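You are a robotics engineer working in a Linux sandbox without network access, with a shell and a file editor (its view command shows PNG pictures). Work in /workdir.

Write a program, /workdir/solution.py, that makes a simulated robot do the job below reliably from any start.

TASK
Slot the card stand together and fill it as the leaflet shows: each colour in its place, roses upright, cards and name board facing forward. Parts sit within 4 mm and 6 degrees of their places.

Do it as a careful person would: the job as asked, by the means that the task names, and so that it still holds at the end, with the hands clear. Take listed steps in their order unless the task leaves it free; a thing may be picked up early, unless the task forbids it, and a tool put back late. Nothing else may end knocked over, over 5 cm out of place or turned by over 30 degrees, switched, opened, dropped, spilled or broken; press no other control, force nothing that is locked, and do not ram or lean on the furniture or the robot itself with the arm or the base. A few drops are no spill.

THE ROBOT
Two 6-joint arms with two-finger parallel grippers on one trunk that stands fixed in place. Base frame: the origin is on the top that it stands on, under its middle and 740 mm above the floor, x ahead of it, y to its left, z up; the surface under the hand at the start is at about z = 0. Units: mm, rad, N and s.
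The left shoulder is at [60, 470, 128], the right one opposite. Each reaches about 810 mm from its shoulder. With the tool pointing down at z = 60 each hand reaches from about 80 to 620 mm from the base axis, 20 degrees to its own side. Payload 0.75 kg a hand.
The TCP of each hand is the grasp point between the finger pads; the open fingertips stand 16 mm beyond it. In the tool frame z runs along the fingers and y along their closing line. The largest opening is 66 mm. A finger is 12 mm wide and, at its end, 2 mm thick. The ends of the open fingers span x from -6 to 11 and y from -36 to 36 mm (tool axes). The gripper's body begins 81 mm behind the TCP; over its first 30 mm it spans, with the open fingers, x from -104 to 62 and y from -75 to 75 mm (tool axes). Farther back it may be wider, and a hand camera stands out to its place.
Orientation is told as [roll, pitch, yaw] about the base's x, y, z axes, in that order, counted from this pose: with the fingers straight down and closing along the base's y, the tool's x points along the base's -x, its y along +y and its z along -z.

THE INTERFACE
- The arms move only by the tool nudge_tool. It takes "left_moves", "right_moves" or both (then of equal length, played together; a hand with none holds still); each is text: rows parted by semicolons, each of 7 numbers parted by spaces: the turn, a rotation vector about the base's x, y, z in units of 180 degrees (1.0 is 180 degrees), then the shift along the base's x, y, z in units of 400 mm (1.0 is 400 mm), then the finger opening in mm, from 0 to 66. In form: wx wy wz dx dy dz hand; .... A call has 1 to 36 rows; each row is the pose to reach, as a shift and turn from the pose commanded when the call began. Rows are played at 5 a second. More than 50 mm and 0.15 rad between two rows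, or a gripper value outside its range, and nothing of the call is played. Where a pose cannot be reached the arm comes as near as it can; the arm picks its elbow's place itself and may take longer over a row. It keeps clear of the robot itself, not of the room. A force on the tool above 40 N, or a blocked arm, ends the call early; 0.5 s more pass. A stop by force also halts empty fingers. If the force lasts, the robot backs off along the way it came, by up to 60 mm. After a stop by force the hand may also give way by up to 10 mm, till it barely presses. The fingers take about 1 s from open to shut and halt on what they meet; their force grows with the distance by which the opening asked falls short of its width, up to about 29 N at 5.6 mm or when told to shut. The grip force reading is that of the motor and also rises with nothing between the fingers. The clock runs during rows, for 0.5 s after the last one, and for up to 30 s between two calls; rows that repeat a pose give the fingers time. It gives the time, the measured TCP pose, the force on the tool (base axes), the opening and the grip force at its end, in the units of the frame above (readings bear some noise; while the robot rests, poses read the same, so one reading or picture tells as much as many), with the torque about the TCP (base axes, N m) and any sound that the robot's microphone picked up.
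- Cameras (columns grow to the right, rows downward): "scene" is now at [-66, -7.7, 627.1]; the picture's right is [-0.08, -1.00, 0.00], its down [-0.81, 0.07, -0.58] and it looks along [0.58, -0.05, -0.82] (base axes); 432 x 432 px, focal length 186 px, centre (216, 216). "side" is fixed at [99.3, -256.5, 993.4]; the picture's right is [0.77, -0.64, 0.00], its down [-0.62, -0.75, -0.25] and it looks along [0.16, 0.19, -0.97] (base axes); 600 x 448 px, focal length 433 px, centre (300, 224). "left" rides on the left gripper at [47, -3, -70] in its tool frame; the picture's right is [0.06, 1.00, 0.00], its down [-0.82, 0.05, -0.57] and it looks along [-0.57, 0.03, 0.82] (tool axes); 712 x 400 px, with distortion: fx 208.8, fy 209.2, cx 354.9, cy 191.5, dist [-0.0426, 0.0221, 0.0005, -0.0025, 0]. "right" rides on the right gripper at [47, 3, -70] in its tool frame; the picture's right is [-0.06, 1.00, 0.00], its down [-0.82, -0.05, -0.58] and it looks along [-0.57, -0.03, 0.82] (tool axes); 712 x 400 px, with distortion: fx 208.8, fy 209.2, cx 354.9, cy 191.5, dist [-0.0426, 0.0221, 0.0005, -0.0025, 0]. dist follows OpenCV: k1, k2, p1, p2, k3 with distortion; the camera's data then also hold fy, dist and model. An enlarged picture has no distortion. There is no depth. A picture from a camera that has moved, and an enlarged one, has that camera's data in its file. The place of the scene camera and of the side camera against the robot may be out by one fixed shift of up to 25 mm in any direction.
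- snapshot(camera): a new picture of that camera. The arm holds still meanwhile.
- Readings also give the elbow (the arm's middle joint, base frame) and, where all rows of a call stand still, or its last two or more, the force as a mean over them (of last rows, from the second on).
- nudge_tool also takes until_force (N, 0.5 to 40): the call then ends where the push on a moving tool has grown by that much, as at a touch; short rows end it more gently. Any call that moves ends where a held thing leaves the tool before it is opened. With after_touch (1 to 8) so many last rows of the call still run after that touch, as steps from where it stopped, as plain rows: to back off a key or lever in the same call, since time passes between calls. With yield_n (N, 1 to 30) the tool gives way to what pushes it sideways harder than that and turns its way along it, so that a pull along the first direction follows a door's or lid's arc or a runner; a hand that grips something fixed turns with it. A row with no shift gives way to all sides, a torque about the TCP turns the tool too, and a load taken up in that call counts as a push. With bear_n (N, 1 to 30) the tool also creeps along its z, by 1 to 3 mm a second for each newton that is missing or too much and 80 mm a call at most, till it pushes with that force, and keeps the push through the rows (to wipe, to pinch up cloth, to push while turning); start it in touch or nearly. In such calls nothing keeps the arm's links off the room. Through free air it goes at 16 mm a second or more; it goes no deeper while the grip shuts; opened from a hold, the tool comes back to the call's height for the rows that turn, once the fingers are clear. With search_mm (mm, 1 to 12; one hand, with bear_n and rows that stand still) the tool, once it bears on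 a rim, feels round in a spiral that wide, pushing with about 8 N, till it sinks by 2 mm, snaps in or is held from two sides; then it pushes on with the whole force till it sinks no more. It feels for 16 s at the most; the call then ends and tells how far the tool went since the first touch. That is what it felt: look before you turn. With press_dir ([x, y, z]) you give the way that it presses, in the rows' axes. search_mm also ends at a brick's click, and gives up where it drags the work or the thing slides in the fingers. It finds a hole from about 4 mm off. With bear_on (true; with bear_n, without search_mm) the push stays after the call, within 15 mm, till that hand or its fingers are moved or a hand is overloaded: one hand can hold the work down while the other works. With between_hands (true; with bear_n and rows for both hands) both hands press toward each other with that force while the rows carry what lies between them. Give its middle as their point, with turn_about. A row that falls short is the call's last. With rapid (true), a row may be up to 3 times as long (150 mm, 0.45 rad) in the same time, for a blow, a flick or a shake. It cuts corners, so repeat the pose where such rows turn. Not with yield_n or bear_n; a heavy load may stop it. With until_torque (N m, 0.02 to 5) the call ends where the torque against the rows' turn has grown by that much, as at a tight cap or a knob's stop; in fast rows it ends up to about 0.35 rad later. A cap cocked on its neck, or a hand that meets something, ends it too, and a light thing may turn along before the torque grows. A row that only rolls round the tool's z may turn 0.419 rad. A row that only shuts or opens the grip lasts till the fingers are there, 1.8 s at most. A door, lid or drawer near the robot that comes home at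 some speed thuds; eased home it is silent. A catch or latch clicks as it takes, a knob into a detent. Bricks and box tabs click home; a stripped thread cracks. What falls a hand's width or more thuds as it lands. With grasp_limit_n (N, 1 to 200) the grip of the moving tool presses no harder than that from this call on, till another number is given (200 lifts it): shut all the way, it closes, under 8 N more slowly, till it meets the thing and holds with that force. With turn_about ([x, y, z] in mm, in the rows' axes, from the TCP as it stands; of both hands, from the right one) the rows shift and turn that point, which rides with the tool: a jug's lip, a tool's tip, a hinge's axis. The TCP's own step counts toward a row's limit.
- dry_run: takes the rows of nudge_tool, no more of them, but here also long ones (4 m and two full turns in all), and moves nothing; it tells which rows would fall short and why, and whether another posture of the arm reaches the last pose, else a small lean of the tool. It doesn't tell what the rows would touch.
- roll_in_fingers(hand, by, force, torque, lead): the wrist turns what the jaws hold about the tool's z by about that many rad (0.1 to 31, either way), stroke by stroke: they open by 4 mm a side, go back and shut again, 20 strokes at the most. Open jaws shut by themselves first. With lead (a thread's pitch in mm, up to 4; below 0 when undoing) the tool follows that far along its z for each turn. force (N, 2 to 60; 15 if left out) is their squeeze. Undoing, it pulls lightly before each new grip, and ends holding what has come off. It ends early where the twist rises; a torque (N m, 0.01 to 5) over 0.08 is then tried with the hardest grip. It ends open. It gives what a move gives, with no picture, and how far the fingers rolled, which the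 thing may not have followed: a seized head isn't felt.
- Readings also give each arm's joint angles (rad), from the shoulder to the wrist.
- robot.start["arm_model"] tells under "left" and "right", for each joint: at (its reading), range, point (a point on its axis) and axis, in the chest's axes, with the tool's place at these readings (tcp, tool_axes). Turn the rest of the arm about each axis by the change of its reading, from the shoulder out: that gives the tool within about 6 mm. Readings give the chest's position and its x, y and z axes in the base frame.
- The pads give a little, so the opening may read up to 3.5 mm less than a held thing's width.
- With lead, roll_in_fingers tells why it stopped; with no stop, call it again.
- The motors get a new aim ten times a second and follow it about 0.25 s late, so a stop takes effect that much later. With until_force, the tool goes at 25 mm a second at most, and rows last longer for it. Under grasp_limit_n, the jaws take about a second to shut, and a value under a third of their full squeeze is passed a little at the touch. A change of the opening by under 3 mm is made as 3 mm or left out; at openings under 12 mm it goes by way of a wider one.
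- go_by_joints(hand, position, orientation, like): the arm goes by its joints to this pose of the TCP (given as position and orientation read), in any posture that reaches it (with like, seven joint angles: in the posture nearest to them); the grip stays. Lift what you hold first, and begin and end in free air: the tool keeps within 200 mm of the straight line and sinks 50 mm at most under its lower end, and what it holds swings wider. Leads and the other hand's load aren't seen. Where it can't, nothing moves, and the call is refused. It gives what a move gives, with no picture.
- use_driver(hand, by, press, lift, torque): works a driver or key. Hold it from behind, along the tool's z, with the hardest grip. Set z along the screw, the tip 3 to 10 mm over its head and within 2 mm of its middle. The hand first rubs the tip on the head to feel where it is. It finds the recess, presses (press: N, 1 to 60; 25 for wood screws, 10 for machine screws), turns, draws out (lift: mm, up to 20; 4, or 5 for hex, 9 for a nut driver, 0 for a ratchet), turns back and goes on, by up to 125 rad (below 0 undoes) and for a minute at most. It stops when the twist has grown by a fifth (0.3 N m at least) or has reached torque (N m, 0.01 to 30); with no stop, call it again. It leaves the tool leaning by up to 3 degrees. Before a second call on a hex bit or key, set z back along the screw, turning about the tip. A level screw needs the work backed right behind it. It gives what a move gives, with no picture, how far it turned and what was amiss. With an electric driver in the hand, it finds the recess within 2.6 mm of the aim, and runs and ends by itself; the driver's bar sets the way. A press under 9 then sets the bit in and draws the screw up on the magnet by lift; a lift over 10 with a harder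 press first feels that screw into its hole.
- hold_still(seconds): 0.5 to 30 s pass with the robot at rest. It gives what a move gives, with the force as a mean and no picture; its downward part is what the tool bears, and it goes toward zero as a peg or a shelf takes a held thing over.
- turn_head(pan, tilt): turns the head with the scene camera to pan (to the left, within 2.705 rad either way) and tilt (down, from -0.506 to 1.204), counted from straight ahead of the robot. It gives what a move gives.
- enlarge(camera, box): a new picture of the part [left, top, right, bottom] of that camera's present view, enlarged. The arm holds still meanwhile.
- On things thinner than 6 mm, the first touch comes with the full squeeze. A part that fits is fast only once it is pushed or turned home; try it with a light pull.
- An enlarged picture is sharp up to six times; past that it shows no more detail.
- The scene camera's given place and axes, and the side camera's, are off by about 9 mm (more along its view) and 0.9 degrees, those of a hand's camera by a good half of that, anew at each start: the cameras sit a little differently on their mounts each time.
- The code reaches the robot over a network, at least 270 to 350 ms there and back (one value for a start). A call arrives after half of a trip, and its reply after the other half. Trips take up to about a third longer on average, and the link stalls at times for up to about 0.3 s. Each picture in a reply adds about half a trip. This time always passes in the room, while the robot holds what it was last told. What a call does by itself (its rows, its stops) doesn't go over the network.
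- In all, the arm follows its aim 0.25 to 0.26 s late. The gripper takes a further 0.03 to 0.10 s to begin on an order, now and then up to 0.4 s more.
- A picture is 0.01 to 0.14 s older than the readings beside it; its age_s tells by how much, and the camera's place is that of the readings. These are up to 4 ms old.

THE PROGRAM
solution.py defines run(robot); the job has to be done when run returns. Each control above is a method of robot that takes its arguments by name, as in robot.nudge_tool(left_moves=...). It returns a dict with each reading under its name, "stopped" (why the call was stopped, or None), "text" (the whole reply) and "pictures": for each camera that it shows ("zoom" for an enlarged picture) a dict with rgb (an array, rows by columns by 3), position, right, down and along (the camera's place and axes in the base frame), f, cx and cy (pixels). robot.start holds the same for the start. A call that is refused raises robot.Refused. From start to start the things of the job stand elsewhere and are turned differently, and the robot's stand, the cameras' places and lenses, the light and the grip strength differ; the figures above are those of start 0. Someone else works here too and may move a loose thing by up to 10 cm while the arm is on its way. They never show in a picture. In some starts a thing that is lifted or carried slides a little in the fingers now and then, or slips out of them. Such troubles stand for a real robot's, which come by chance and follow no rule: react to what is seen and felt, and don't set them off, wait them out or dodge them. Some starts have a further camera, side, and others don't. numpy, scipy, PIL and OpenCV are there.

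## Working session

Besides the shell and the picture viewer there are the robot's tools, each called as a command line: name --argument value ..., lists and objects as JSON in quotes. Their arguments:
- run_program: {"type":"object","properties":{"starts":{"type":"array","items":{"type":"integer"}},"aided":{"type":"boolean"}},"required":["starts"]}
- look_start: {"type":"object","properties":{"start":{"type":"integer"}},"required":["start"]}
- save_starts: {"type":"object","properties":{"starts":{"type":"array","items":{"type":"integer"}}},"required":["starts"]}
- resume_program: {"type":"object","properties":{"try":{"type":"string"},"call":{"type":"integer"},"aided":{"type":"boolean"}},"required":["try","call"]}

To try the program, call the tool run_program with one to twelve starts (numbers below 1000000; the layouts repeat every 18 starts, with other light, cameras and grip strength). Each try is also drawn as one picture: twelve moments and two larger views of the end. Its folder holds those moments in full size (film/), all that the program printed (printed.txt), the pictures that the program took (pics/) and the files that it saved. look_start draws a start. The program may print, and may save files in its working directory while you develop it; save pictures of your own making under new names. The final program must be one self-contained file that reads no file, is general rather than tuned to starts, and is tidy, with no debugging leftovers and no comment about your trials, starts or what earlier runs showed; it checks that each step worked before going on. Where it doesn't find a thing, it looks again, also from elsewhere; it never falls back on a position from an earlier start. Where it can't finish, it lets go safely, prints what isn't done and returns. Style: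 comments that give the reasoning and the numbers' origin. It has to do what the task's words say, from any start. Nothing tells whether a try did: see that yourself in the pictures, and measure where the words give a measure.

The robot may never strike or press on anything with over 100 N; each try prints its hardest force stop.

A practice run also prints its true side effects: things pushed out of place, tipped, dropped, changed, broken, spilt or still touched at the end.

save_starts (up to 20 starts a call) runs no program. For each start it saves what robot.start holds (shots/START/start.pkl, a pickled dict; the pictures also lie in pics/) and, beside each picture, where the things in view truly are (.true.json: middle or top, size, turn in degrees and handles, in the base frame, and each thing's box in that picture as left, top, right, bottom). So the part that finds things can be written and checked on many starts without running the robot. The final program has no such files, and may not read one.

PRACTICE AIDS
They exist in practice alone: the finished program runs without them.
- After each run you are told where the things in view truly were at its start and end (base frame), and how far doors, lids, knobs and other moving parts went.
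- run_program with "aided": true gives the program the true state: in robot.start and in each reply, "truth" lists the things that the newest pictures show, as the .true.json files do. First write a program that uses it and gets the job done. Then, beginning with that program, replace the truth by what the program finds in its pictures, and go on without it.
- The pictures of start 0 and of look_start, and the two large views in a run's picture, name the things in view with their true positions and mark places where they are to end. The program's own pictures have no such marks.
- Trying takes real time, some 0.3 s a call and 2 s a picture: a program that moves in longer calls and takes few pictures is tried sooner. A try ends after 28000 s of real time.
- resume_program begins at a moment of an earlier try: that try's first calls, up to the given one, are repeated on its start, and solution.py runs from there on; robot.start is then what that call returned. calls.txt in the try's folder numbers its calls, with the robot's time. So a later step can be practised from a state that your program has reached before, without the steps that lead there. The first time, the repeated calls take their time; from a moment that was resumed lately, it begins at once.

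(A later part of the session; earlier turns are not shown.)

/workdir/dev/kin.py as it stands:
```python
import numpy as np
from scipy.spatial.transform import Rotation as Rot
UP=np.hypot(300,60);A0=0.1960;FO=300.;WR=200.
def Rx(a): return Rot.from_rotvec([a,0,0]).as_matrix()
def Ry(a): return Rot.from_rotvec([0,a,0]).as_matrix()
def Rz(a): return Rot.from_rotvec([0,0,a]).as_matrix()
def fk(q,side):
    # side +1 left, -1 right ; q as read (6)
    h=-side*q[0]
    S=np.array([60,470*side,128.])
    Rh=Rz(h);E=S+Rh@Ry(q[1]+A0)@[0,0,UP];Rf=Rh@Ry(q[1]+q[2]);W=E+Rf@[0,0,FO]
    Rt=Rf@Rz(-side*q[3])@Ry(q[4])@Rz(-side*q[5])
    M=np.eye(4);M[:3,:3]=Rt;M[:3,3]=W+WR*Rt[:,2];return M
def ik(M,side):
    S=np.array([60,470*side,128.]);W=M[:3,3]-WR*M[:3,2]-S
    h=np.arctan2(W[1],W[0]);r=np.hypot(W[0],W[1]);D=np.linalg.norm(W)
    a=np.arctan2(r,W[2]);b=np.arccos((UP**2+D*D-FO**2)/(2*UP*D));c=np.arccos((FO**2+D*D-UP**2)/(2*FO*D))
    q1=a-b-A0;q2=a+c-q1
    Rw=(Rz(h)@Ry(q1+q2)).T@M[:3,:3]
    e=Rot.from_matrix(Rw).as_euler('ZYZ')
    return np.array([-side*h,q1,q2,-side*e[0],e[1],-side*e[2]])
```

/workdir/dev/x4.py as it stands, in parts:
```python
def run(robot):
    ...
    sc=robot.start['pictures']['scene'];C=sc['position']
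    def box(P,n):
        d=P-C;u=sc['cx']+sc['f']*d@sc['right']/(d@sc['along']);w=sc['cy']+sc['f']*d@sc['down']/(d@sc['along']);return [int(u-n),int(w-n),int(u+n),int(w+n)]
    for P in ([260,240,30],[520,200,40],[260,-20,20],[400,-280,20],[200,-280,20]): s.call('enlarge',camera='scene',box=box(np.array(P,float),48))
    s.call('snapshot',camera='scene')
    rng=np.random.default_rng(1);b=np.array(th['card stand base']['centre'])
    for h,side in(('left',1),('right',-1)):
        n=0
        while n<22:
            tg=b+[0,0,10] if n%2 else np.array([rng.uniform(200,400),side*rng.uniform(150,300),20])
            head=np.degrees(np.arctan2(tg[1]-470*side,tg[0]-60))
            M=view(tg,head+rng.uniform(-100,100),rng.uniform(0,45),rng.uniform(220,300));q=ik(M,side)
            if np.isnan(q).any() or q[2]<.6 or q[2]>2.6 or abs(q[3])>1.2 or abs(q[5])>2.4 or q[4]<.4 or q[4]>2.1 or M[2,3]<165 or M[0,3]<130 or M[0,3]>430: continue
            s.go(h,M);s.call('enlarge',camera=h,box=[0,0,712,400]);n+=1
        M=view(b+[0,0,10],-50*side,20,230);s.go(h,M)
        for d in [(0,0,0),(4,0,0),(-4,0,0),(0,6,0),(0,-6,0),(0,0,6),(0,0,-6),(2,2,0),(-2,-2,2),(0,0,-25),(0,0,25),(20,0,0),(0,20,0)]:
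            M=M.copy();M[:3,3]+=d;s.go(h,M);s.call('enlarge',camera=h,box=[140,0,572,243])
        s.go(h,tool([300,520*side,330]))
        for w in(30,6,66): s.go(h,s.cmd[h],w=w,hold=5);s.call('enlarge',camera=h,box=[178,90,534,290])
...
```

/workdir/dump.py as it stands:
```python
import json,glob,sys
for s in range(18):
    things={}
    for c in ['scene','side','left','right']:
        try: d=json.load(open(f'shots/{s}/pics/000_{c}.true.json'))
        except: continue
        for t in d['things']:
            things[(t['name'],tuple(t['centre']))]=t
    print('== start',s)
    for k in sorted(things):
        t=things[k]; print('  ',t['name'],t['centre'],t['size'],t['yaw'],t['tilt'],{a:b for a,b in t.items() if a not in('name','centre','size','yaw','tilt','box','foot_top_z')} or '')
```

```bash
cd /workdir && cat dev/p1_geom.py dev/p2_parts.py
```

```text
import itertools

import cv2
import numpy as np
from scipy.spatial.transform import Rotation

cv2.setNumThreads(1)
DEG = np.pi / 180


# ----------------------------------------------------------------------------
# Poses (4 x 4 matrices, mm)
# ----------------------------------------------------------------------------

def turn(vector):
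    return cv2.Rodrigues(np.asarray(vector, float))[0]


def turn_vector(matrix):
    return Rotation.from_matrix(matrix[:3, :3]).as_rotvec()


def pose(place=(0, 0, 0), rotation=(0, 0, 0)):
    """The pose with this place and rotation (a matrix or a rotation vector)."""
    out = np.eye(4)
    out[:3, :3] = rotation if np.ndim(rotation) == 2 else turn(rotation)
    out[:3, 3] = place
    return out


def flat(x, y, yaw, z=0.0):
    return pose((x, y, z), (0, 0, yaw))


def inv(p):
    return pose(-p[:3, :3].T @ p[:3, 3], p[:3, :3].T)


def apply(p, points):
    return np.asarray(points, float) @ p[:3, :3].T + p[:3, 3]


def twist(p):
    return np.r_[p[:3, 3], turn_vector(p)]


def yaw_of(p):
    return np.arctan2(p[1, 0], p[0, 0])


def unit(v):
    return v / np.maximum(np.linalg.norm(v, axis=-1, keepdims=True), 1e-9)


def between(a, b, share):
    """The pose that lies this share of the way from a to b."""
    step = turn_vector(b[:3, :3] @ a[:3, :3].T)
    return pose(a[:3, 3] + share * (b[:3, 3] - a[:3, 3]), turn(share * step) @ a[:3, :3])


# ----------------------------------------------------------------------------
# Shapes: unions of convex six-sided pieces
# ----------------------------------------------------------------------------

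CORNER_BITS = np.array(list(itertools.product((0, 1), repeat=3)))
PIECE_EDGES = [(a, a | bit) for a in range(8) for bit in (1, 2, 4) if not a & bit]


def taper(low, high, z0, z1):
    """A piece with the section low = (x0, x1, y0, y1) at z0 and high at z1."""
    return np.array([[(low, high)[k][i], (low, high)[k][2 + j], (z0, z1)[k]]
                     for i, j, k in CORNER_BITS], float)


def box(x0, x1, y0, y1, z0, z1):
    return taper((x0, x1, y0, y1), (x0, x1, y0, y1), z0, z1)


def planes_of(piece):
    """Outward normals and offsets of the six sides."""
    planes = []
    for axis, end in itertools.product(range(3), (0, 1)):
        side = piece[CORNER_BITS[:, axis] == end]
        normal = unit(np.cross(side[3] - side[0], side[2] - side[1]))
        normal *= np.sign(normal @ (side.mean(0) - piece.mean(0)))
        planes.append([*normal, normal @ side.mean(0)])
    return np.array(planes)


def carve(block, cuts):
    """The boxes that are left of a block when the cuts are taken out of it."""
    left = [tuple(block)]
    for cut in cuts:
        rests = []
        for rest in left:
            rest = list(rest)
            if any(cut[i] >= rest[i + 1] or cut[i + 1] <= rest[i] for i in (0, 2, 4)):
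                rests.append(rest)
                continue
            for i in (4, 2, 0):
                if cut[i] > rest[i]:
                    rests.append(rest[:i + 1] + [cut[i]] + rest[i + 2:])
                    rest[i] = cut[i]
                if cut[i + 1] < rest[i + 1]:
                    rests.append(rest[:i] + [cut[i + 1]] + rest[i + 1:])
                    rest[i + 1] = cut[i + 1]
        left = rests
    return [box(*rest) for rest in left]


class Shape:
    def __init__(self, pieces, hollows=(), outline=True):
        self.pieces = np.array(pieces)
        self.planes = np.array([planes_of(piece) for piece in pieces])
        self.low = self.pieces.min((0, 1))
        self.high = self.pieces.max((0, 1))
        self.corners = box(*np.c_[self.low, self.high].ravel())
        self.hull = planes_of(self.corners)[None]
        self.hollows = np.reshape(hollows, (-1, 3, 2))
        self.edges = self.find_edges() if outline else np.zeros((0, 2, 3))

    def distance(self, points):
        """How far points lie outside (never too much), below 0 inside."""
        heights = points @ self.planes[..., :3].reshape(-1, 3).T - self.planes[..., 3].ravel()
        return heights.reshape(len(points), -1, 6).max(2).min(1)

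    def find_edges(self):
        """The creases of the union: stretches of the pieces' edges round which
        the solid fills neither half of a small ring nor all of it."""
        ring = (np.arange(16) + 0.5) * np.pi / 8
        lines = {}
        for piece in self.pieces:
            for a, b in piece[PIECE_EDGES]:
                along = unit(b - a)
                across = unit(np.cross(along, np.eye(3)[np.argmin(abs(along))]))
                circle = 0.1 * (np.outer(np.cos(ring), across) + np.outer(np.sin(ring), np.cross(along, across)))
                foot = a - (a @ along) * along
                marks = np.unique(np.clip(self.pieces.reshape(-1, 3) @ along, a @ along, b @ along).round(2))
                for start, end in zip(marks, marks[1:]):
                    filled = (self.distance(foot + (start + end) / 2 * along + circle) < 1e-6).sum()
                    if filled not in (8, 16):
                        lines.setdefault(tuple(np.r_[foot, along].round(3) + 0.0), []).append([start, end])
        edges = []
        for line, spans in lines.items():
            joined = []
            for start, end in sorted(spans):
                if joined and start <= joined[-1][1] + 0.01:
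                    joined[-1][1] = max(end, joined[-1][1])
                else:
                    joined.append([start, end])
            edges += [line[:3] + np.outer(span, line[3:]) for span in joined if span[1] - span[0] > 2]
        return np.array(edges)

    def cast(self, origin, rays):
        """Where rays from one origin first meet the shape: their length factors
        (inf for a miss) and the normals there."""
        reach = np.full(len(rays), np.inf)
        normals = np.zeros((len(rays), 3))
        near = np.flatnonzero(np.isfinite(enter(self.hull, origin, rays)[0][:, 0]))
        if len(near):
            lengths, sides = enter(self.planes, origin, rays[near])
            first = lengths.argmin(1)
            rows = np.arange(len(near))
            reach[near] = lengths[rows, first]
            normals[near] = self.planes[first, sides[rows, first], :3]
        return reach, normals


def enter(planes, origin, rays):
    """For each ray and convex piece: where it goes in, and through which side."""
    slopes = (rays @ planes[..., :3].reshape(-1, 3).T).reshape(len(rays), -1, 6)
    slopes[slopes == 0] = 1e-12
    crossings = (planes[..., 3] - planes[..., :3] @ origin) / slopes
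    inward = np.where(slopes < 0, crossings, -np.inf)
    first = inward.max(2)
    last = np.where(slopes > 0, crossings, np.inf).min(2)
    return np.where((first <= last) & (first > 0), first, np.inf), inward.argmax(2)


def slotted(width, depth, height, slots=(), notches=()):
    """A block on its bottom centre. Slots (x, y, length, width, depth) are cut
    from above, notches (x, width, depth) from below and right across."""
    cuts = [(x - a / 2, x + a / 2, y - b / 2, y + b / 2, height - d, height + 1) for x, y, a, b, d in slots]
    under = [(x - a / 2, x + a / 2, -depth, depth, -1, d) for x, a, d in notches]
    return Shape(carve((-width / 2, width / 2, -depth / 2, depth / 2, 0, height), cuts + under), cuts)


# ----------------------------------------------------------------------------
# The kit. Sizes are measured from close-up pictures of the parts. Every part has
# its origin at its bottom centre and the stand's axes: x to the right as seen
# from the front, y from the front to the back, z up.
# ----------------------------------------------------------------------------

PANEL_X = 70.0      # the panels, and all notches that take them, are at +-70
JOINT = 6.8         # width of a slot or notch for a 6 mm board
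CARD_X = 50.2       # middles of the two card slots of a ledge
CARD_DEPTH = 18.0
BASE_TOP = 19.0
PANEL_FOOT = 5.0    # floor of the base's slots


def stepped_panel():
    """The side panel as columns (front, back, height); posts have a 1 mm bevel."""
    seats = [(-62.4, -55.6, 20), (-49.6, -22.8, 24), (-17.0, 9.8, 54), (15.6, 42.4, 84), (51.0, 57.8, 102)]
    posts = [(-70, -62.4, 32), (-55.6, -49.6, 32), (-22.8, -17.0, 62), (9.8, 15.6, 92),
             (42.4, 51.0, 118), (57.8, 70, 118)]
    pieces = [box(-3, 3, a, b, 0, top) for a, b, top in seats]
    for a, b, top in posts:
        pieces.append(box(-3, 3, a, b, 0, top - 1))
        pieces.append(taper((-3, 3, a, b), (-2, 2, a + 1, b - 1), top - 1, top))
    return Shape(pieces)


def notches(depth):
    return [(x, JOINT, depth) for x in (-PANEL_X, PANEL_X)]


BASE = slotted(224, 162, BASE_TOP, [(x, 0, JOINT, 142, BASE_TOP - PANEL_FOOT) for x in (-PANEL_X, PANEL_X)])
PANEL = stepped_panel()
RAIL = slotted(208, 6, 40, notches=notches(14))
BOARD = slotted(208, 6, 32, notches=notches(6))
LEDGE = slotted(208, 26, 30, [(x, 0, 92.4, 4.4, CARD_DEPTH) for x in (-CARD_X, CARD_X)], notches(7))
CARD = slotted(90, 3, 90)

# The three blocks in which the parts stand ready.
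PANEL_BLOCK = slotted(72, 160, 16, [(x, 0, 7.5, 144, 11) for x in (-22, 22)])
BOARD_BLOCK = slotted(110, 68, 13, [(0, y, 112, 7.5, 8) for y in (-21, 21)])
CARD_BLOCK = slotted(212, 148, 20, [(x, y, 94, 4.4, 15) for x in (-54, 54) for y in (-60, 0, 60)])

# Colours (RGB) of faces that look up, in a picture in which the table has TABLE.
TABLE = np.array([125.0, 150, 175])
PALE_WOOD, DARK_WOOD, TEAL, BLACK = (205, 175, 125), (180, 130, 75), (45, 125, 118), (30, 31, 34)
CARD_COLOURS = {"purple": (135, 90, 175), "red": (175, 45, 50), "blue": (70, 125, 195),
                "green": (75, 150, 80), "pink": (215, 125, 155), "yellow": (210, 175, 45)}
```

```bash
cd /workdir && cat dev/p3_vision.py dev/dbg.py dev/run.sh dev/t1.py
```

```text
# ----------------------------------------------------------------------------
# Vision: the known shapes are fitted to the edges in the pictures. Cameras, hands
# and parts are frames in one tree, with one joint covariance (a Kalman filter).
# ----------------------------------------------------------------------------

def spread(mm, degrees):
    """Standard deviations of a pose: one number or three for each half."""
    return np.r_[np.broadcast_to(mm, 3), np.broadcast_to(degrees, 3) * DEG] + 1e-5


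class Frame:
    def __init__(self, name, parent, local, shape=None, colour=BLACK):
        self.name, self.parent, self.local = name, parent, local
        self.shape, self.colour = shape, np.array(colour, float)
        self.slot = None    # its six rows of the covariance; None where it is taken as exact

    @property
    def world(self):
        return self.local if self.parent is None else self.parent.world @ self.local

    def chain(self):
        return [self] + ([] if self.parent is None else self.parent.chain())


class View:
    """An enlarged picture (these have no distortion) and the frame of its camera."""

    def __init__(self, picture, camera):
        self.camera = camera
        self.rgb = picture["rgb"]
        self.image = cv2.GaussianBlur(self.rgb.astype(np.float32), (0, 0), 0.7)
        self.size = np.array(self.rgb.shape[1::-1])
        self.focal = np.array([picture["f"], picture.get("fy", picture["f"])], float)
        self.centre = np.array([picture["cx"], picture["cy"]]) - 0.5    # pixel centres at whole numbers

    def project(self, points):
        """Pixels of points that are given in the camera's frame."""
        return points[..., :2] / np.maximum(points[..., 2:], 1e-3) * self.focal + self.centre

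    def rays(self, pixels):
        return np.c_[(pixels - self.centre) / self.focal, np.ones(len(pixels))]

    def inside(self, pixels, margin=3):
        return ((pixels >= margin) & (pixels < self.size - 1 - margin)).all(-1)

    def colours(self, pixels):
        grid = pixels.reshape(len(pixels), -1, 2).astype(np.float32)
        out = cv2.remap(self.image, grid, None, cv2.INTER_LINEAR, borderMode=cv2.BORDER_REPLICATE)
        return out.reshape(pixels.shape[:-1] + (3,))


def tones(rgb):
    """Log colours with brightness played down, since shadows change it and leave the hue."""
    logs = np.log(rgb + 12)
    return logs - 0.7 * logs.mean(-1, keepdims=True)


class Samples:
    """Points on visible edges, as arrays with one row for each."""

    def __init__(self, **arrays):
        self.__dict__.update(arrays)

    def __len__(self):
        return len(self.pixel)

    def __getitem__(self, rows):
        return Samples(**{key: value[rows] for key, value in self.__dict__.items()})


class Model:
    """All frames, how well each is known, and the fit to pictures."""

    def __init__(self):
        self.frames = []
        self.covariance = np.zeros((0, 0))
        self.random = np.random.default_rng(0)

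    def add(self, frame, sigma=None):
        self.frames.append(frame)
        if sigma is not None:
            count = len(self.covariance)
            frame.slot = slice(count, count + 6)
            self.covariance = np.pad(self.covariance, (0, 6))
            self.loosen(frame, sigma)
        return frame

    def loosen(self, frame, sigma):
        self.covariance[frame.slot, frame.slot] += np.diag(sigma ** 2)

    def reset(self, frame, parent, local, sigma):
        """Hang a frame anew, forgetting what was known of it."""
        frame.parent, frame.local = parent, local
        self.covariance[frame.slot] = 0
        self.covariance[:, frame.slot] = 0
        self.loosen(frame, sigma)

    def state(self):
        return [(frame, frame.parent, frame.local) for frame in self.frames], self.covariance.copy()

    def restore(self, state):
        for frame, parent, local in state[0]:
            frame.parent, frame.local = parent, local
        self.covariance = state[1].copy()

    def displace(self, state, change):
        for frame, _, local in state[0]:
            if frame.slot is not None:
                frame.local = local @ pose(change[frame.slot][:3], change[frame.slot][3:])

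    def motion(self, frame, observer):
        """How the unknowns move a frame against an observer: 6 rows (shift of the
        observer's origin and turn, in its axes) by one column for each unknown."""
        out = np.zeros((6, len(self.covariance)))
        to_observer = inv(observer.world)
        for sign, chain in ((1, frame.chain()), (-1, observer.chain())):
            for link in chain:
                if link.slot is not None:
                    seen = to_observer @ link.world
                    axes = seen[:3, :3]
                    out[:, link.slot] += sign * np.block([[axes, np.cross(seen[:3, 3], axes.T).T],
                                                          [np.zeros((3, 3)), axes]])
        return out

    def doubt(self, frame, other):
        """Standard deviations of a frame's pose against another, in its own axes."""
        rows = self.motion(other, frame)
        return np.sqrt(np.diag(rows @ self.covariance @ rows.T))

    def trace(self, view, rays):
        """Depth and expected colour along rays of a view."""
        camera = view.camera.world
        depth = np.full(len(rays), np.inf)
        colour = np.tile(TABLE, (len(rays), 1))
        for body in self.frames:
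            if body.shape is None:
                continue
            placed = body.world
            local = inv(placed) @ camera
            directions = rays @ local[:3, :3].T
            reach, normals = body.shape.cast(local[:3, 3], directions)
            hit = np.flatnonzero(reach < depth)
            if len(hit):
                depth[hit] = reach[hit]
                # The light comes from above: upright faces have about 0.62 of a top's brightness.
                shade = 0.62 + 0.38 * np.clip(normals[hit] @ placed[2, :3], -0.5, 1)
                points = local[:3, 3] + reach[hit, None] * directions[hit] + 0.05 * normals[hit]
                for hollow in body.shape.hollows:
                    within = ((points > hollow[:, 0]) & (points < hollow[:, 1])).all(1)
                    shade[within & (points[:, 2] < body.shape.high[2])] = 0.3
                colour[hit] = shade[:, None] * body.colour
        return depth, colour

    def samples(self, view, bodies, spacing=7.0, most=12):
        """Points on the edges of the bodies that this view should show."""
        to_camera = inv(view.camera.world)
        found = []
        for index, body in enumerate(bodies):
            edges = apply(to_camera @ body.world, body.shape.edges)
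            # Spread the points evenly over the stretch of each edge that is in the picture.
            shares = np.linspace(0, 1, 33)
            dense = edges[:, :1] + shares[:, None] * (edges[:, 1:] - edges[:, :1])
            pixels = view.project(dense)
            shown = view.inside(pixels) & (dense[..., 2] > 15)
            first, last = shown.argmax(1), 32 - shown[:, ::-1].argmax(1)
            rows = np.arange(len(edges))
            a, b = dense[rows, first], dense[rows, last]
            line = pixels[rows, last] - pixels[rows, first]
            length = np.linalg.norm(line, axis=1) * shown.any(1)
            counts = np.where(length < 5, 0, np.clip(length / spacing, 1, most)).astype(int)
            edge = np.repeat(rows, counts)
            share = (np.arange(len(edge)) - np.repeat(counts.cumsum() - counts, counts) + 0.5) / counts[edge]
            share = share * a[edge, 2] / (share * a[edge, 2] + (1 - share) * b[edge, 2])
            found.append((a[edge] + share[:, None] * (b - a)[edge], unit(line[edge]), np.full(len(edge), index),
                          np.clip(length[edge] / counts[edge] * 0.3, 1, 4), counts[edge]))
        point, along, owner, stretch, count = (np.concatenate(column) for column in zip(*found))
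        normal = along[:, ::-1] * [-1, 1]
        out = Samples(point=point, pixel=view.project(point), normal=normal, owner=owner, stretch=stretch,
                      weight=np.minimum(1, np.sqrt(3 / count)))
        if not len(out):
            return out
        out = out[self.trace(view, view.rays(out.pixel))[0] > out.point[:, 2] - 0.7]
        if not len(out):
            return out
        sides = self.trace(view, view.rays(np.r_[out.pixel + 1.5 * out.normal, out.pixel - 1.5 * out.normal]))
        ahead, behind = np.split(sides[1], 2)
        out.contrast = tones(ahead) - tones(behind)
        # Where both sides have the same colour there may be no edge to see.
        return out[np.linalg.norm(out.contrast, axis=1) > 0.06]

    def jacobian(self, view, bodies, samples):
        """Pixels by which each unknown moves each sample across its edge."""
        scaled = samples.normal * view.focal / samples.point[:, 2:]
        gradient = np.c_[scaled, -(scaled * samples.point[:, :2]).sum(1) / samples.point[:, 2]]
        lever = np.c_[gradient, np.cross(samples.point, gradient)]
        out = np.zeros((len(samples), len(self.covariance)))
        for index in np.unique(samples.owner):
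            rows = samples.owner == index
            out[rows] = lever[rows] @ self.motion(bodies[index], view.camera)
        return out

    def fit(self, views, bodies, groups=None):
        """Fit to views taken with nothing moved in between. Groups of bodies are
        searched for in turn, each narrowing the search for the next; then all are
        polished together. Gives {body: (share of its samples that match, their number)}."""
        state = self.state()
        prior = np.linalg.inv(self.covariance)
        change = np.zeros(len(prior))
        evidence = {}

        def solve():
            self.covariance = np.linalg.inv(prior + sum(e[0] for e in evidence.values()))
            self.covariance = (self.covariance + self.covariance.T) / 2
            change[:] = self.covariance @ sum((e[1] for e in evidence.values()), 0 * change)
            self.displace(state, change)

        def gather(view, group, samples, rows, offset, weight):
            for index, body in enumerate(group):
                weighted = rows.T * (weight * (samples.owner == index))
                evidence[view, body] = weighted @ rows, weighted @ (offset + rows @ change)

        for view in views:
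            for group in groups or [bodies]:
                for _ in range(3):
                    samples = self.samples(view, group)
                    if len(samples) < 6:
                        break
                    rows = self.jacobian(view, group, samples)
                    others = [e for key, e in evidence.items() if key[0] is not view or key[1] not in group]
                    known = np.linalg.inv(prior + sum(e[0] for e in others))
                    mean = known @ sum((e[1] for e in others), 0 * change)
                    offset, weight = search(view, samples, rows, mean - change, known, self.random)
                    before = change.copy()
                    gather(view, group, samples, rows, offset, weight)
                    solve()
                    if np.percentile(abs(rows @ (change - before)), 90) < 4:
                        break
        for tolerance in (1.6, 1.0):
            quality = {body: np.zeros(2) for body in bodies}
            for view in views:
                samples = self.samples(view, bodies)
                if not len(samples):
                    continue
                places, strengths = edge_candidates(view, samples, 5)
                offset, match = nearest(places, strengths, np.zeros(len(samples)), tolerance)
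                gather(view, bodies, samples, self.jacobian(view, bodies, samples), offset,
                       match * samples.weight / EDGE_NOISE ** 2)
                for index, body in enumerate(bodies):
                    rows = samples.owner == index
                    quality[body] += (match[rows] > 0.2).sum(), rows.sum()
            solve()
        return {body: (hits / max(count, 1), int(count)) for body, (hits, count) in quality.items()}


EDGE_NOISE = 0.8    # px; more than one sample scatters by, since neighbours err alike


def edge_candidates(view, samples, reach, keep=6):
    """Colour steps across each sample's edge, within reach pixels: where they are,
    and how well (0 to 1) each suits the step that is expected there."""
    steps = np.arange(-reach - 3, reach + 4)
    along = samples.normal[:, ::-1] * [1, -1] * samples.stretch[:, None]
    pixels = samples.pixel[:, None] + steps[:, None] * samples.normal[:, None]
    profile = sum(view.colours(pixels + k * along[:, None]) for k in (-1, -0.5, 0, 0.5, 1)) / 5
    slope = np.linalg.norm(profile[:, 2:] - profile[:, :-2], axis=2)
    left, middle, right = slope[:, 1:-3], slope[:, 2:-2], slope[:, 3:-1]
    peak = (middle >= left) & (middle > right) & view.inside(pixels[:, 3:-3], 2)
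    places = steps[3:-3] + 0.5 * (right - left) / np.maximum(2 * middle - left - right, 1e-6) * peak
    shades = tones(profile)
    step = shades[:, 5:-1] - shades[:, 1:-5]
    agreement = (unit(step) * unit(samples.contrast)[:, None]).sum(2)
    # Steps under about 6 grey levels are grain, of the wood or of the camera.
    strengths = peak * middle ** 2 / (middle ** 2 + 80) * np.clip(0.35 + 0.85 * agreement, 0.03, 1)
    best = np.argsort(-strengths, axis=1)[:, :keep]
    return np.take_along_axis(places, best, 1), np.take_along_axis(strengths, best, 1)


def nearest(places, strengths, expected, tolerance):
    """For each sample the candidate that best suits the expected place, and how well."""
    misses = (places - expected[..., None]) / np.expand_dims(tolerance, -1)
    matches = strengths / (1 + misses ** 2 / 2) ** 2
    best = matches.argmax(-1)[..., None]
    return (np.take_along_axis(np.broadcast_to(places, matches.shape), best, -1)[..., 0],
            np.take_along_axis(matches, best, -1)[..., 0])


def search(view, samples, rows, mean, covariance, random, crowd=160):
    """Tell which picture edge belongs to which sample where the pose is too
    uncertain to take the nearest. Many guesses each tie a few random samples to
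    edges; the guess that explains most of the other samples wins."""
    root = np.linalg.cholesky(covariance + 1e-14 * np.eye(len(mean)))
    used = np.flatnonzero(abs(rows).max(0) > 0)
    full = rows[:, used] @ root[used]
    sizes, axes = np.linalg.eigh(full.T @ full)
    count = int(np.clip((sizes > 0.1 * len(rows)).sum(), 1, 12))
    modes = full @ axes[:, -count:]
    centre = rows @ mean
    sigma = np.linalg.norm(full, axis=1)
    noise = np.sqrt(0.8 + np.maximum(sigma ** 2 - (modes ** 2).sum(1), 0))
    reach = int(np.clip(np.percentile(abs(centre) + 3 * sigma, 90), 5, 60))
    places, strengths = edge_candidates(view, samples, reach, keep=4 + reach // 6)
    places = places - centre[:, None]
    guesses = np.zeros((crowd, count))
    doubts = np.tile(np.eye(count), (crowd, 1, 1))
    judges = random.permutation(len(rows))[:200]

    def scores(guesses, tolerance, rows):
        match = nearest(places[rows], strengths[rows], guesses @ modes[rows].T, tolerance * noise[rows])[1]
        return match @ samples.weight[rows] * len(modes) / len(match.T) - 0.7 * (guesses ** 2).sum(1)

    for stage in range(3 if reach > 8 else 1):
        for _ in range(count + 2):
            pick = random.choice(len(rows), crowd, p=samples.weight / samples.weight.sum())
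            gain = np.einsum("hij,hj->hi", doubts, modes[pick])
            variance = (gain * modes[pick]).sum(1) + noise[pick] ** 2
            misses = places[pick] - (guesses * modes[pick]).sum(1)[:, None]
            odds = strengths[pick] ** 2 * np.exp(-misses ** 2 / (2 * variance[:, None]))
            choice = (np.c_[odds, np.full(crowd, 0.04)] / random.exponential(size=(crowd, odds.shape[1] + 1))).argmax(1)
            tied = choice < odds.shape[1]
            share = gain * (tied / variance)[:, None]
            guesses += share * misses[np.arange(crowd), choice * tied, None]
            doubts -= share[:, :, None] * gain[:, None]
        best = np.argsort(-scores(guesses, (2.5, 1.8, 1.4)[stage], judges))[:crowd // 4]
        guesses, doubts = np.tile(guesses[best], (4, 1)), np.tile(doubts[best], (4, 1, 1))
    guesses = np.r_[guesses[:12], np.zeros((1, count))]
    for tolerance in (2.0, 1.5, 1.2):
        offset, match = nearest(places, strengths, guesses @ modes.T, tolerance * noise)
        weighted = modes.T * (match * samples.weight / noise ** 2)[:, None]
        guesses = np.linalg.solve(weighted @ modes + np.eye(count), weighted @ offset[..., None])[..., 0]
    winner = guesses[scores(guesses, 1.0, slice(None)).argmax()]
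    offset, match = nearest(places, strengths, modes @ winner, 1.2 * noise)
    return offset + centre, match * samples.weight / (1.5 * noise) ** 2
import pickle,sys,time,json,glob,os
def draw(model,view,bodies,scale=1.0):
    im=cv2.resize(view.rgb[...,::-1],None,fx=scale,fy=scale,interpolation=cv2.INTER_CUBIC);im=(255*(im/255.)**.8).astype('u1')
    s=model.samples(view,bodies,spacing=5,most=30)
    if len(s):
        p,q=edge_candidates(view,s,5);o,m=nearest(p,q,np.zeros(len(s)),1.0)
        for u,k in zip(s.pixel,m): cv2.circle(im,tuple((((u+.5)*scale-.5)*8).round().astype(int)),8,(0,255,0) if k>.2 else (0,0,255),-1,cv2.LINE_AA,3)
    return im
def tile(ims,cols,out):
    h=max(i.shape[0] for i in ims);w=max(i.shape[1] for i in ims);rows=-(-len(ims)//cols);W=np.zeros((rows*h,cols*w,3),'u1')
    for k,i in enumerate(ims): W[k//cols*h:k//cols*h+i.shape[0],k%cols*w:k%cols*w+i.shape[1]]=i
    cv2.imwrite(out,W)
def campose(p):
    u,_,vt=np.linalg.svd(np.c_[p['right'],p['down'],p['along']]);return pose(p['position'],u@vt)
def tw(p): t=twist(p);return np.r_[t[:3],t[3:]/DEG].round(2)
np.set_printoptions(suppress=True,linewidth=200,precision=2)
#!/bin/bash
# usage: dev/run.sh script.py args  -> runs script with all parts prepended
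cd /workdir; s=$1; shift
cat dev/p[0-9]_*.py dev/dbg.py $s > /tmp/_t_$$.py; OMP_NUM_THREADS=1 OPENBLAS_NUM_THREADS=1 python3 /tmp/_t_$$.py "$@"; rm /tmp/_t_$$.py
L=pickle.load(open('runs/004_start0/log.pkl','rb'))
m=Model();t0=time.time()
fl=spread([1,1,0],[0,0,.7])
base=m.add(Frame('base',None,flat(277,-34,-33*DEG),BASE,DARK_WOOD),fl)
pb=m.add(Frame('pb',None,flat(559,169,160*DEG),PANEL_BLOCK,DARK_WOOD),fl)
B=[base,pb]
for x in(-22,22): B.append(m.add(Frame('panel',pb,pose((x,0,5)),PANEL,PALE_WOOD),spread([.4,1,0],[0,.3,.3])))
for x,y,a in[(160,-278,-145),(299,-355,-81),(376,-329,-97)]: B.append(m.add(Frame('ledge',None,flat(x,y,a*DEG),LEDGE,PALE_WOOD),fl))
bb=m.add(Frame('bb',None,flat(461,-278,-89*DEG),BOARD_BLOCK,DARK_WOOD),fl);B.append(bb)
B.append(m.add(Frame('board',bb,pose((0,-21,5)),BOARD,TEAL),spread([1,.4,0],[.5,0,.3])))
B.append(m.add(Frame('rail',bb,pose((0,21,5)),RAIL,PALE_WOOD),spread([1,.4,0],[.5,0,.3])))
cb=m.add(Frame('cb',None,flat(294,238,-93*DEG),CARD_BLOCK,DARK_WOOD),fl);B.append(cb)
for (x,y),c in zip([(x,y) for y in(-60,0,60) for x in(-54,54)],['purple','blue','red','pink','yellow','green']):
    B.append(m.add(Frame(c,cb,pose((x,y,5)),CARD,CARD_COLOURS[c]),spread([1,.5,0],[3,0,.3])))
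cams={};ims=[];VS=[]
for n,a,d,t in L:
    if n!='enlarge': last=d if 'left_position' in d else last;continue
    p=d['pictures']['zoom'];p['rgb']=cv2.imdecode(p['rgb'],1);c=a['camera']
    if c in('left','right') or c not in cams:
        cams[c]=m.add(Frame(c,None,campose(p)),spread(12,.7) if c in('scene','side') else spread(6,3))
    v=View(p,cams[c]);t0=time.time();q=m.fit([v],B);VS.append(v)
    e=inv(campose(p))@cams[c].local
    if c in('left','right'):
        Tl=pose(last[c+'_position'],Rotation.from_euler('xyz',last[c+'_orientation']).as_matrix()@np.diag([-1.,1,-1]));e=inv(Tl)@cams[c].local@inv(inv(Tl)@campose(p))
    print(c,'%.2f'%(time.time()-t0),tw(e),' '.join('%s %.2f/%d'%(b.name,*k) for b,k in q.items() if k[1]>20))
    ims.append(draw(m,v,B))
for b in B: print(b.name,tw(b.local))
tile(ims[:9],3,'pics/a.png');tile([i for i in ims[9:21]],3,'pics/b.png')
```

```bash
cd /workdir && python3 - <<'E'
s=open('dev/kin.py').read()
s=s.replace("    a=np.arctan2(r,W[2]);","    if D>UP+FO-.01: return np.full(6,np.nan)\n    a=np.arctan2(r,W[2]);")
open('dev/kin.py','w').write(s)
s=open('dev/x4.py').read()
s=s.replace("        n=0\n        while n<22:\n","        n=0;tries=0\n        while n<22:\n            tries+=1\n            if tries>3000: n+=1;tries=0\n")
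open('dev/x4.py','w').write(s)
E
cat dev/x_common.py dev/kin.py dev/x4.py > solution.py; python3 dump.py | head -60
```

```text
== start 0
   back rail [482.0, -278.0, 25.0] [208.0, 6.0, 40.0] -89.0 0 
   card ledge [160.0, -278.0, 15.0] [208.0, 26.0, 30.0] -145.0 0 
   card ledge [299.0, -355.0, 15.0] [208.0, 26.0, 30.0] -81.0 0 
   card ledge [376.0, -329.0, 15.0] [208.0, 26.0, 30.0] -97.0 0 
   card stand base [277.0, -34.0, 10.0] [224.0, 162.0, 19.0] -33.0 0 
   greeting card [229.0, 187.0, 50.0] [90.0, 3.0, 90.0] -93.0 3 
   greeting card [234.0, 295.0, 50.0] [90.0, 3.0, 90.0] -93.0 3 
   greeting card [294.0, 184.0, 50.0] [90.0, 3.0, 90.0] -93.0 3 
   greeting card [299.0, 292.0, 50.0] [90.0, 3.0, 90.0] -93.0 3 
   greeting card [349.0, 181.0, 50.0] [90.0, 3.0, 90.0] -93.0 3 
   greeting card [359.0, 289.0, 50.0] [90.0, 3.0, 90.0] -93.0 3 
   name board [440.0, -278.0, 21.0] [208.0, 6.0, 32.0] -89.0 0 
   short slotted block [559.0, 169.0, 8.0] [160.0, 72.0, 16.0] -110.0 0 
   stepped side panel [539.0, 177.0, 64.0] [6.0, 140.0, 118.0] 160.0 0 
   stepped side panel [580.0, 161.0, 64.0] [6.0, 140.0, 118.0] 160.0 0 
   wide slotted block [294.0, 238.0, 10.0] [212.0, 148.0, 20.0] -93.0 0 
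== start 1
   back rail [467.0, -324.0, 25.0] [208.0, 6.0, 40.0] -89.0 0 
   card ledge [198.0, -284.0, 15.0] [208.0, 26.0, 30.0] -86.0 0 
   card ledge [291.0, -292.0, 15.0] [208.0, 26.0, 30.0] -93.0 0 
   card ledge [359.0, -298.0, 15.0] [208.0, 26.0, 30.0] -100.0 0 
   card stand base [369.0, -80.0, 10.0] [224.0, 162.0, 19.0] -178.0 0 
   greeting card [216.0, 225.0, 50.0] [90.0, 3.0, 90.0] -81.0 3 
   greeting card [232.0, 119.0, 50.0] [90.0, 3.0, 90.0] -81.0 3 
   greeting card [280.0, 235.0, 50.0] [90.0, 3.0, 90.0] -81.0 3 
   greeting card [296.0, 128.0, 50.0] [90.0, 3.0, 90.0] -81.0 3 
   greeting card [339.0, 244.0, 50.0] [90.0, 3.0, 90.0] -81.0 3 
   greeting card [351.0, 137.0, 50.0] [90.0, 3.0, 90.0] -81.0 3 
   name board [425.0, -325.0, 21.0] [208.0, 6.0, 32.0] -89.0 0 
   short slotted block [528.0, 147.0, 8.0] [160.0, 72.0, 16.0] -67.0 0 
   stepped side panel [508.0, 138.0, 64.0] [6.0, 140.0, 118.0] -157.0 0 
   stepped side panel [548.0, 155.0, 64.0] [6.0, 140.0, 118.0] -157.0 0 
   wide slotted block [286.0, 181.0, 10.0] [212.0, 148.0, 20.0] -81.0 0 
== start 2
   back rail [432.0, -354.0, 25.0] [208.0, 6.0, 40.0] -73.0 0 
   card ledge [24.0, -200.0, 15.0] [208.0, 26.0, 30.0] -33.0 0 
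   card ledge [290.0, -314.0, 15.0] [208.0, 26.0, 30.0] 110.0 0 
   card ledge [443.0, -75.0, 15.0] [208.0, 26.0, 30.0] -95.0 0 
   card stand base [284.0, -82.0, 10.0] [224.0, 162.0, 19.0] 7.0 0 
   greeting card [156.0, 242.0, 50.0] [90.0, 3.0, 90.0] -84.0 3 
   greeting card [167.0, 135.0, 50.0] [90.0, 3.0, 90.0] -84.0 3 
   greeting card [221.0, 249.0, 50.0] [90.0, 3.0, 90.0] -84.0 3 
   greeting card [231.0, 141.0, 50.0] [90.0, 3.0, 90.0] -84.0 3 
   greeting card [280.0, 255.0, 50.0] [90.0, 3.0, 90.0] -84.0 3 
   greeting card [286.0, 147.0, 50.0] [90.0, 3.0, 90.0] -84.0 3 
   name board [392.0, -366.0, 21.0] [208.0, 6.0, 32.0] -73.0 0 
   short slotted block [373.0, 136.0, 8.0] [160.0, 72.0, 16.0] -91.0 0 
   stepped side panel [351.0, 136.0, 64.0] [6.0, 140.0, 118.0] 179.0 0 
   stepped side panel [395.0, 135.0, 64.0] [6.0, 140.0, 118.0] 179.0 0 
   wide slotted block [223.0, 195.0, 10.0] [212.0, 148.0, 20.0] -84.0 0 
== start 3
   back rail [467.0, -253.0, 25.0] [208.0, 6.0, 40.0] -97.0 0 
   card ledge [184.0, -285.0, 15.0] [208.0, 26.0, 30.0] -128.0 0 
   card ledge [305.0, -261.0, 15.0] [208.0, 26.0, 30.0] 80.0 0 
   card ledge [375.0, -250.0, 15.0] [208.0, 26.0, 30.0] -91.0 0 
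   card stand base [193.0, -29.0, 10.0] [224.0, 162.0, 19.0] -1.0 0 
   greeting card [231.0, 157.0, 50.0] [90.0, 3.0, 90.0] -91.0 3 
   greeting card [232.0, 265.0, 50.0] [90.0, 3.0, 90.0] -91.0 3 
   greeting card [295.0, 156.0, 50.0] [90.0, 3.0, 90.0] -91.0 3 Traceback (most recent call last):
  File "/workdir/dump.py", line 11, in <module>
    t=things[k]; print('  ',t['name'],t['centre'],t['size'],t['yaw'],t['tilt'],{a:b for a,b in t.items() if a not in('name','centre','size','yaw','tilt','box','foot_top_z')} or '')
                 ~~~~~^^^^^^^^^^^^^^^^^^^^^^^^^^^^^^^^^^^^^^^^^^^^^^^^^^^^^^^^^^^^^^^^^^^^^^^^^^^^^^^^^^^^^^^^^^^^^^^^^^^^^^^^^^^^^^^^^^^^^^^^^^^^^^^^^^^^^^^^^^^^^^^^^^^^^^^^^^^^^^
BrokenPipeError: [Errno 32] Broken pipe
```

run_program --starts '[0,3,9]' --aided true

```text
start 0: the program ran to its end; ended at 255 s after 173 calls; force stops 0; side effects: none; picture: runs/008_start0/film.png
truly, at the start (base frame, mm): card stand base middle [277.0, -34.0, 10.0], turned -33.0 degrees; stepped side panel middle [539.0, 177.0, 64.0], turned 160.0 degrees; stepped side panel middle [580.0, 161.0, 64.0], turned 160.0 degrees; card ledge middle [160.0, -278.0, 15.0], turned -145.0 degrees; card ledge middle [299.0, -355.0, 15.0], turned -81.0 degrees; card ledge middle [376.0, -329.0, 15.0], turned -97.0 degrees; name board middle [440.0, -278.0, 21.0], turned -89.0 degrees; back rail middle [482.0, -278.0, 25.0], turned -89.0 degrees; greeting card middle [294.0, 184.0, 50.0], turned -93.0 degrees; greeting card middle [359.0, 289.0, 50.0], turned -93.0 degrees; greeting card middle [229.0, 187.0, 50.0], turned -93.0 degrees; greeting card middle [349.0, 181.0, 50.0], turned -93.0 degrees; greeting card middle [234.0, 295.0, 50.0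], turned -93.0 degrees; greeting card middle [299.0, 292.0, 50.0], turned -93.0 degrees; wide slotted block middle [294.0, 238.0, 10.0], turned -93.0 degrees; short slotted block middle [559.0, 169.0, 8.0], turned -110.0 degrees
truly, at the end (base frame, mm): card stand base middle [277.0, -34.0, 10.0], turned -33.0 degrees; stepped side panel middle [539.0, 177.0, 64.0], turned 160.0 degrees; stepped side panel middle [580.0, 161.0, 64.0], turned 160.0 degrees; card ledge middle [160.0, -278.0, 15.0], turned -145.0 degrees; card ledge middle [299.0, -355.0, 15.0], turned -81.0 degrees; card ledge middle [376.0, -329.0, 15.0], turned -97.0 degrees; name board middle [440.0, -278.0, 21.0], turned -89.0 degrees; back rail middle [482.0, -278.0, 25.0], turned -89.0 degrees; greeting card middle [294.0, 184.0, 50.0], turned -93.0 degrees; greeting card middle [359.0, 289.0, 50.0], turned -93.0 degrees; greeting card middle [229.0, 187.0, 50.0], turned -93.0 degrees; greeting card middle [349.0, 181.0, 50.0], turned -93.0 degrees; greeting card middle [234.0, 295.0, 50.0], turned -93.0 degrees; greeting card middle [299.0, 292.0, 50.0], turned -93.0 degrees; wide slotted block middle [294.0, 238.0, 10.0], turned -93.0 degrees; short locking wedge middle [294.0, 400.0, 11.0], turned -90.0 degrees

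start 3: the program ran to its end; ended at 276 s after 173 calls; force stops 0; side effects: none; picture: runs/008_start3/film.png
truly, at the start (base frame, mm): card stand base middle [193.0, -29.0, 10.0], turned -1.0 degrees; stepped side panel middle [566.0, 188.0, 64.0], turned -157.0 degrees; stepped side panel middle [606.0, 205.0, 64.0], turned -157.0 degrees; card ledge middle [184.0, -285.0, 15.0], turned -128.0 degrees; card ledge middle [305.0, -261.0, 15.0], turned 80.0 degrees; card ledge middle [375.0, -250.0, 15.0], turned -91.0 degrees; name board middle [425.0, -248.0, 21.0], turned -97.0 degrees; back rail middle [467.0, -253.0, 25.0], turned -97.0 degrees; greeting card middle [295.0, 156.0, 50.0], turned -91.0 degrees; greeting card middle [357.0, 263.0, 50.0], turned -91.0 degrees; greeting card middle [231.0, 157.0, 50.0], turned -91.0 degrees; greeting card middle [351.0, 156.0, 50.0], turned -91.0 degrees; greeting card middle [232.0, 265.0, 50.0], turned -91.0 degrees; greeting card middle [297.0, 264.0, 50.0], turned -91.0 degrees; low slotted block middle [446.0, -251.0, 7.0], turned -97.0 degrees; wide slotted block middle [294.0, 210.0, 10.0], turned -91.0 degrees
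truly, at the end (base frame, mm): card stand base middle [193.0, -29.0, 10.0], turned -1.0 degrees; stepped side panel middle [566.0, 188.0, 64.0], turned -157.0 degrees; stepped side panel middle [606.0, 205.0, 64.0], turned -157.0 degrees; card ledge middle [184.0, -285.0, 15.0], turned -128.0 degrees; card ledge middle [305.0, -261.0, 15.0], turned 80.0 degrees; card ledge middle [375.0, -250.0, 15.0], turned -91.0 degrees; name board middle [425.0, -248.0, 21.0], turned -97.0 degrees; back rail middle [467.0, -253.0, 25.0], turned -97.0 degrees; greeting card middle [295.0, 156.0, 50.0], turned -91.0 degrees; greeting card middle [357.0, 263.0, 50.0], turned -91.0 degrees; greeting card middle [231.0, 157.0, 50.0], turned -91.0 degrees; greeting card middle [351.0, 156.0, 50.0], turned -91.0 degrees; greeting card middle [232.0, 265.0, 50.0], turned -91.0 degrees; greeting card middle [297.0, 264.0, 50.0], turned -91.0 degrees; wide slotted block middle [294.0, 210.0, 10.0], turned -91.0 degrees; low slotted block middle [446.0, -251.0, 7.0], turned -97.0 degrees

start 9: the program ran to its end; ended at 260 s after 173 calls; force stops 0; side effects: none; picture: runs/008_start9/film.png
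truly, at the start (base frame, mm): card stand base middle [274.0, -32.0, 10.0], turned 175.0 degrees; stepped side panel middle [525.0, 195.0, 64.0], turned -166.0 degrees; stepped side panel middle [568.0, 206.0, 64.0], turned -166.0 degrees; card ledge middle [127.0, -243.0, 15.0], turned 90.0 degrees; card ledge middle [298.0, -276.0, 15.0], turned -84.0 degrees; card ledge middle [387.0, -264.0, 15.0], turned -84.0 degrees; name board middle [448.0, -272.0, 21.0], turned -83.0 degrees; back rail middle [490.0, -266.0, 25.0], turned -83.0 degrees; greeting card middle [246.0, 208.0, 50.0], turned -63.0 degrees; greeting card middle [252.0, 332.0, 50.0], turned -63.0 degrees; greeting card middle [188.0, 179.0, 50.0], turned -63.0 degrees; greeting card middle [296.0, 233.0, 50.0], turned -63.0 degrees; greeting card middle [140.0, 276.0, 50.0], turned -63.0 degrees; greeting card middle [198.0, 305.0, 50.0], turned -63.0 degrees; wide slotted block middle [220.0, 255.0, 10.0], turned -63.0 degrees; short slotted block middle [547.0, 201.0, 8.0], turned -76.0 degrees
truly, at the end (base frame, mm): card stand base middle [274.0, -32.0, 10.0], turned 175.0 degrees; stepped side panel middle [525.0, 195.0, 64.0], turned -166.0 degrees; stepped side panel middle [568.0, 206.0, 64.0], turned -166.0 degrees; card ledge middle [127.0, -243.0, 15.0], turned 90.0 degrees; card ledge middle [298.0, -276.0, 15.0], turned -84.0 degrees; card ledge middle [387.0, -264.0, 15.0], turned -84.0 degrees; name board middle [448.0, -272.0, 21.0], turned -83.0 degrees; back rail middle [490.0, -266.0, 25.0], turned -83.0 degrees; greeting card middle [246.0, 208.0, 50.0], turned -63.0 degrees; greeting card middle [252.0, 332.0, 50.0], turned -63.0 degrees; greeting card middle [188.0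, 179.0, 50.0], turned -63.0 degrees; greeting card middle [296.0, 233.0, 50.0], turned -63.0 degrees; greeting card middle [140.0, 276.0, 50.0], turned -63.0 degrees; greeting card middle [198.0, 305.0, 50.0], turned -63.0 degrees; wide slotted block middle [220.0, 255.0, 10.0], turned -63.0 degrees; short locking wedge middle [294.0, 450.0, 11.0], turned -90.0 degrees
```

View /workdir/runs/008_start0/film.png

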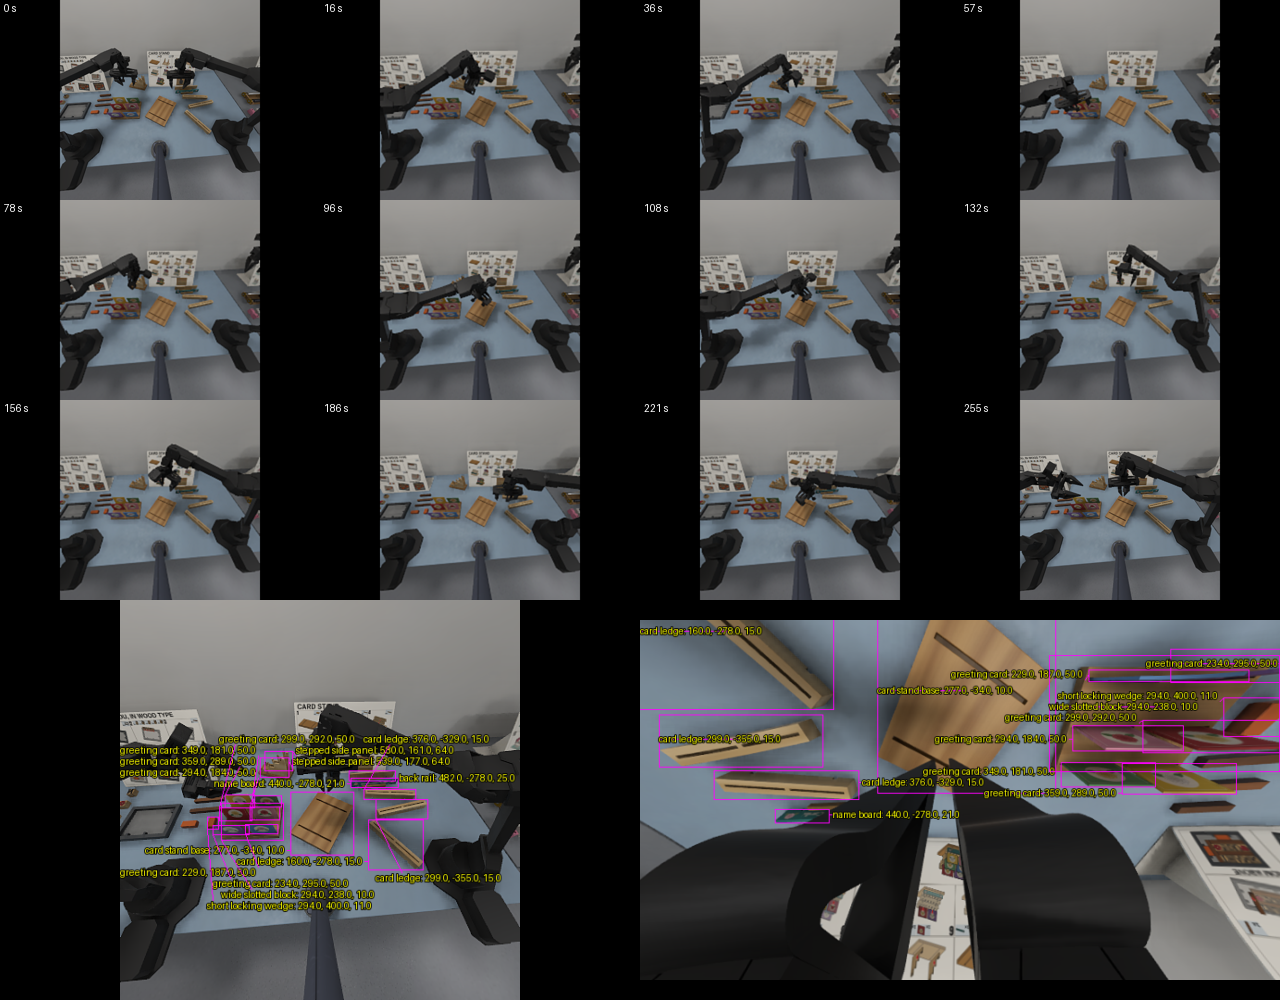

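```bash
cd /workdir && ls runs/008_start0 runs/008_start0/pics | head -30; ls runs/008_start0/pics | grep png | tail -16; cat mont.py; du -sh runs
```

```text
runs/008_start0:
calls.txt
film
film.png
log.pkl
pics
printed.txt
solution.py

runs/008_start0/pics:
000_left.json
000_left.png
000_right.json
000_right.png
000_scene.json
000_scene.png
000_side.json
000_side.png
004_zoom.json
004_zoom.png
005_zoom.json
005_zoom.png
006_zoom.json
006_zoom.png
007_zoom.json
007_zoom.png
008_zoom.json
008_zoom.png
009_scene.json
009_scene.png
170_zoom.png
172_zoom.png
174_zoom.png
176_zoom.png
179_zoom.png
181_zoom.png
183_zoom.png
185_zoom.png
189_zoom.png
191_zoom.png
193_zoom.png
195_zoom.png
196_zoom.png
199_zoom.png
201_zoom.png
203_zoom.png
import sys
from PIL import Image, ImageDraw
def mont(files,out,cols=3,scale=1.0,label=True):
    ims=[Image.open(f).convert('RGB') for f in files]
    ims=[i.resize((int(i.width*scale),int(i.height*scale)),Image.LANCZOS) for i in ims]
    w=max(i.width for i in ims);h=max(i.height for i in ims)
    rows=(len(ims)+cols-1)//cols
    W=Image.new('RGB',(w*cols,h*rows))
    d=ImageDraw.Draw(W)
    for k,i in enumerate(ims):
        W.paste(i,((k%cols)*w,(k//cols)*h))
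        if label: d.text(((k%cols)*w+3,(k//cols)*h+3),files[k].split('/')[-1],fill=(255,255,0))
    W.save(out)
if __name__=='__main__':
    mont(sys.argv[4:],sys.argv[1],int(sys.argv[2]),float(sys.argv[3]))
277M	runs
```

```bash
cd /workdir && d=runs/008_start0/pics; python3 mont.py pics/a.png 3 0.9 $d/189_zoom.png $d/191_zoom.png $d/193_zoom.png $d/195_zoom.png $d/196_zoom.png $d/199_zoom.png $d/201_zoom.png $d/203_zoom.png
```

```text
(no output)
```

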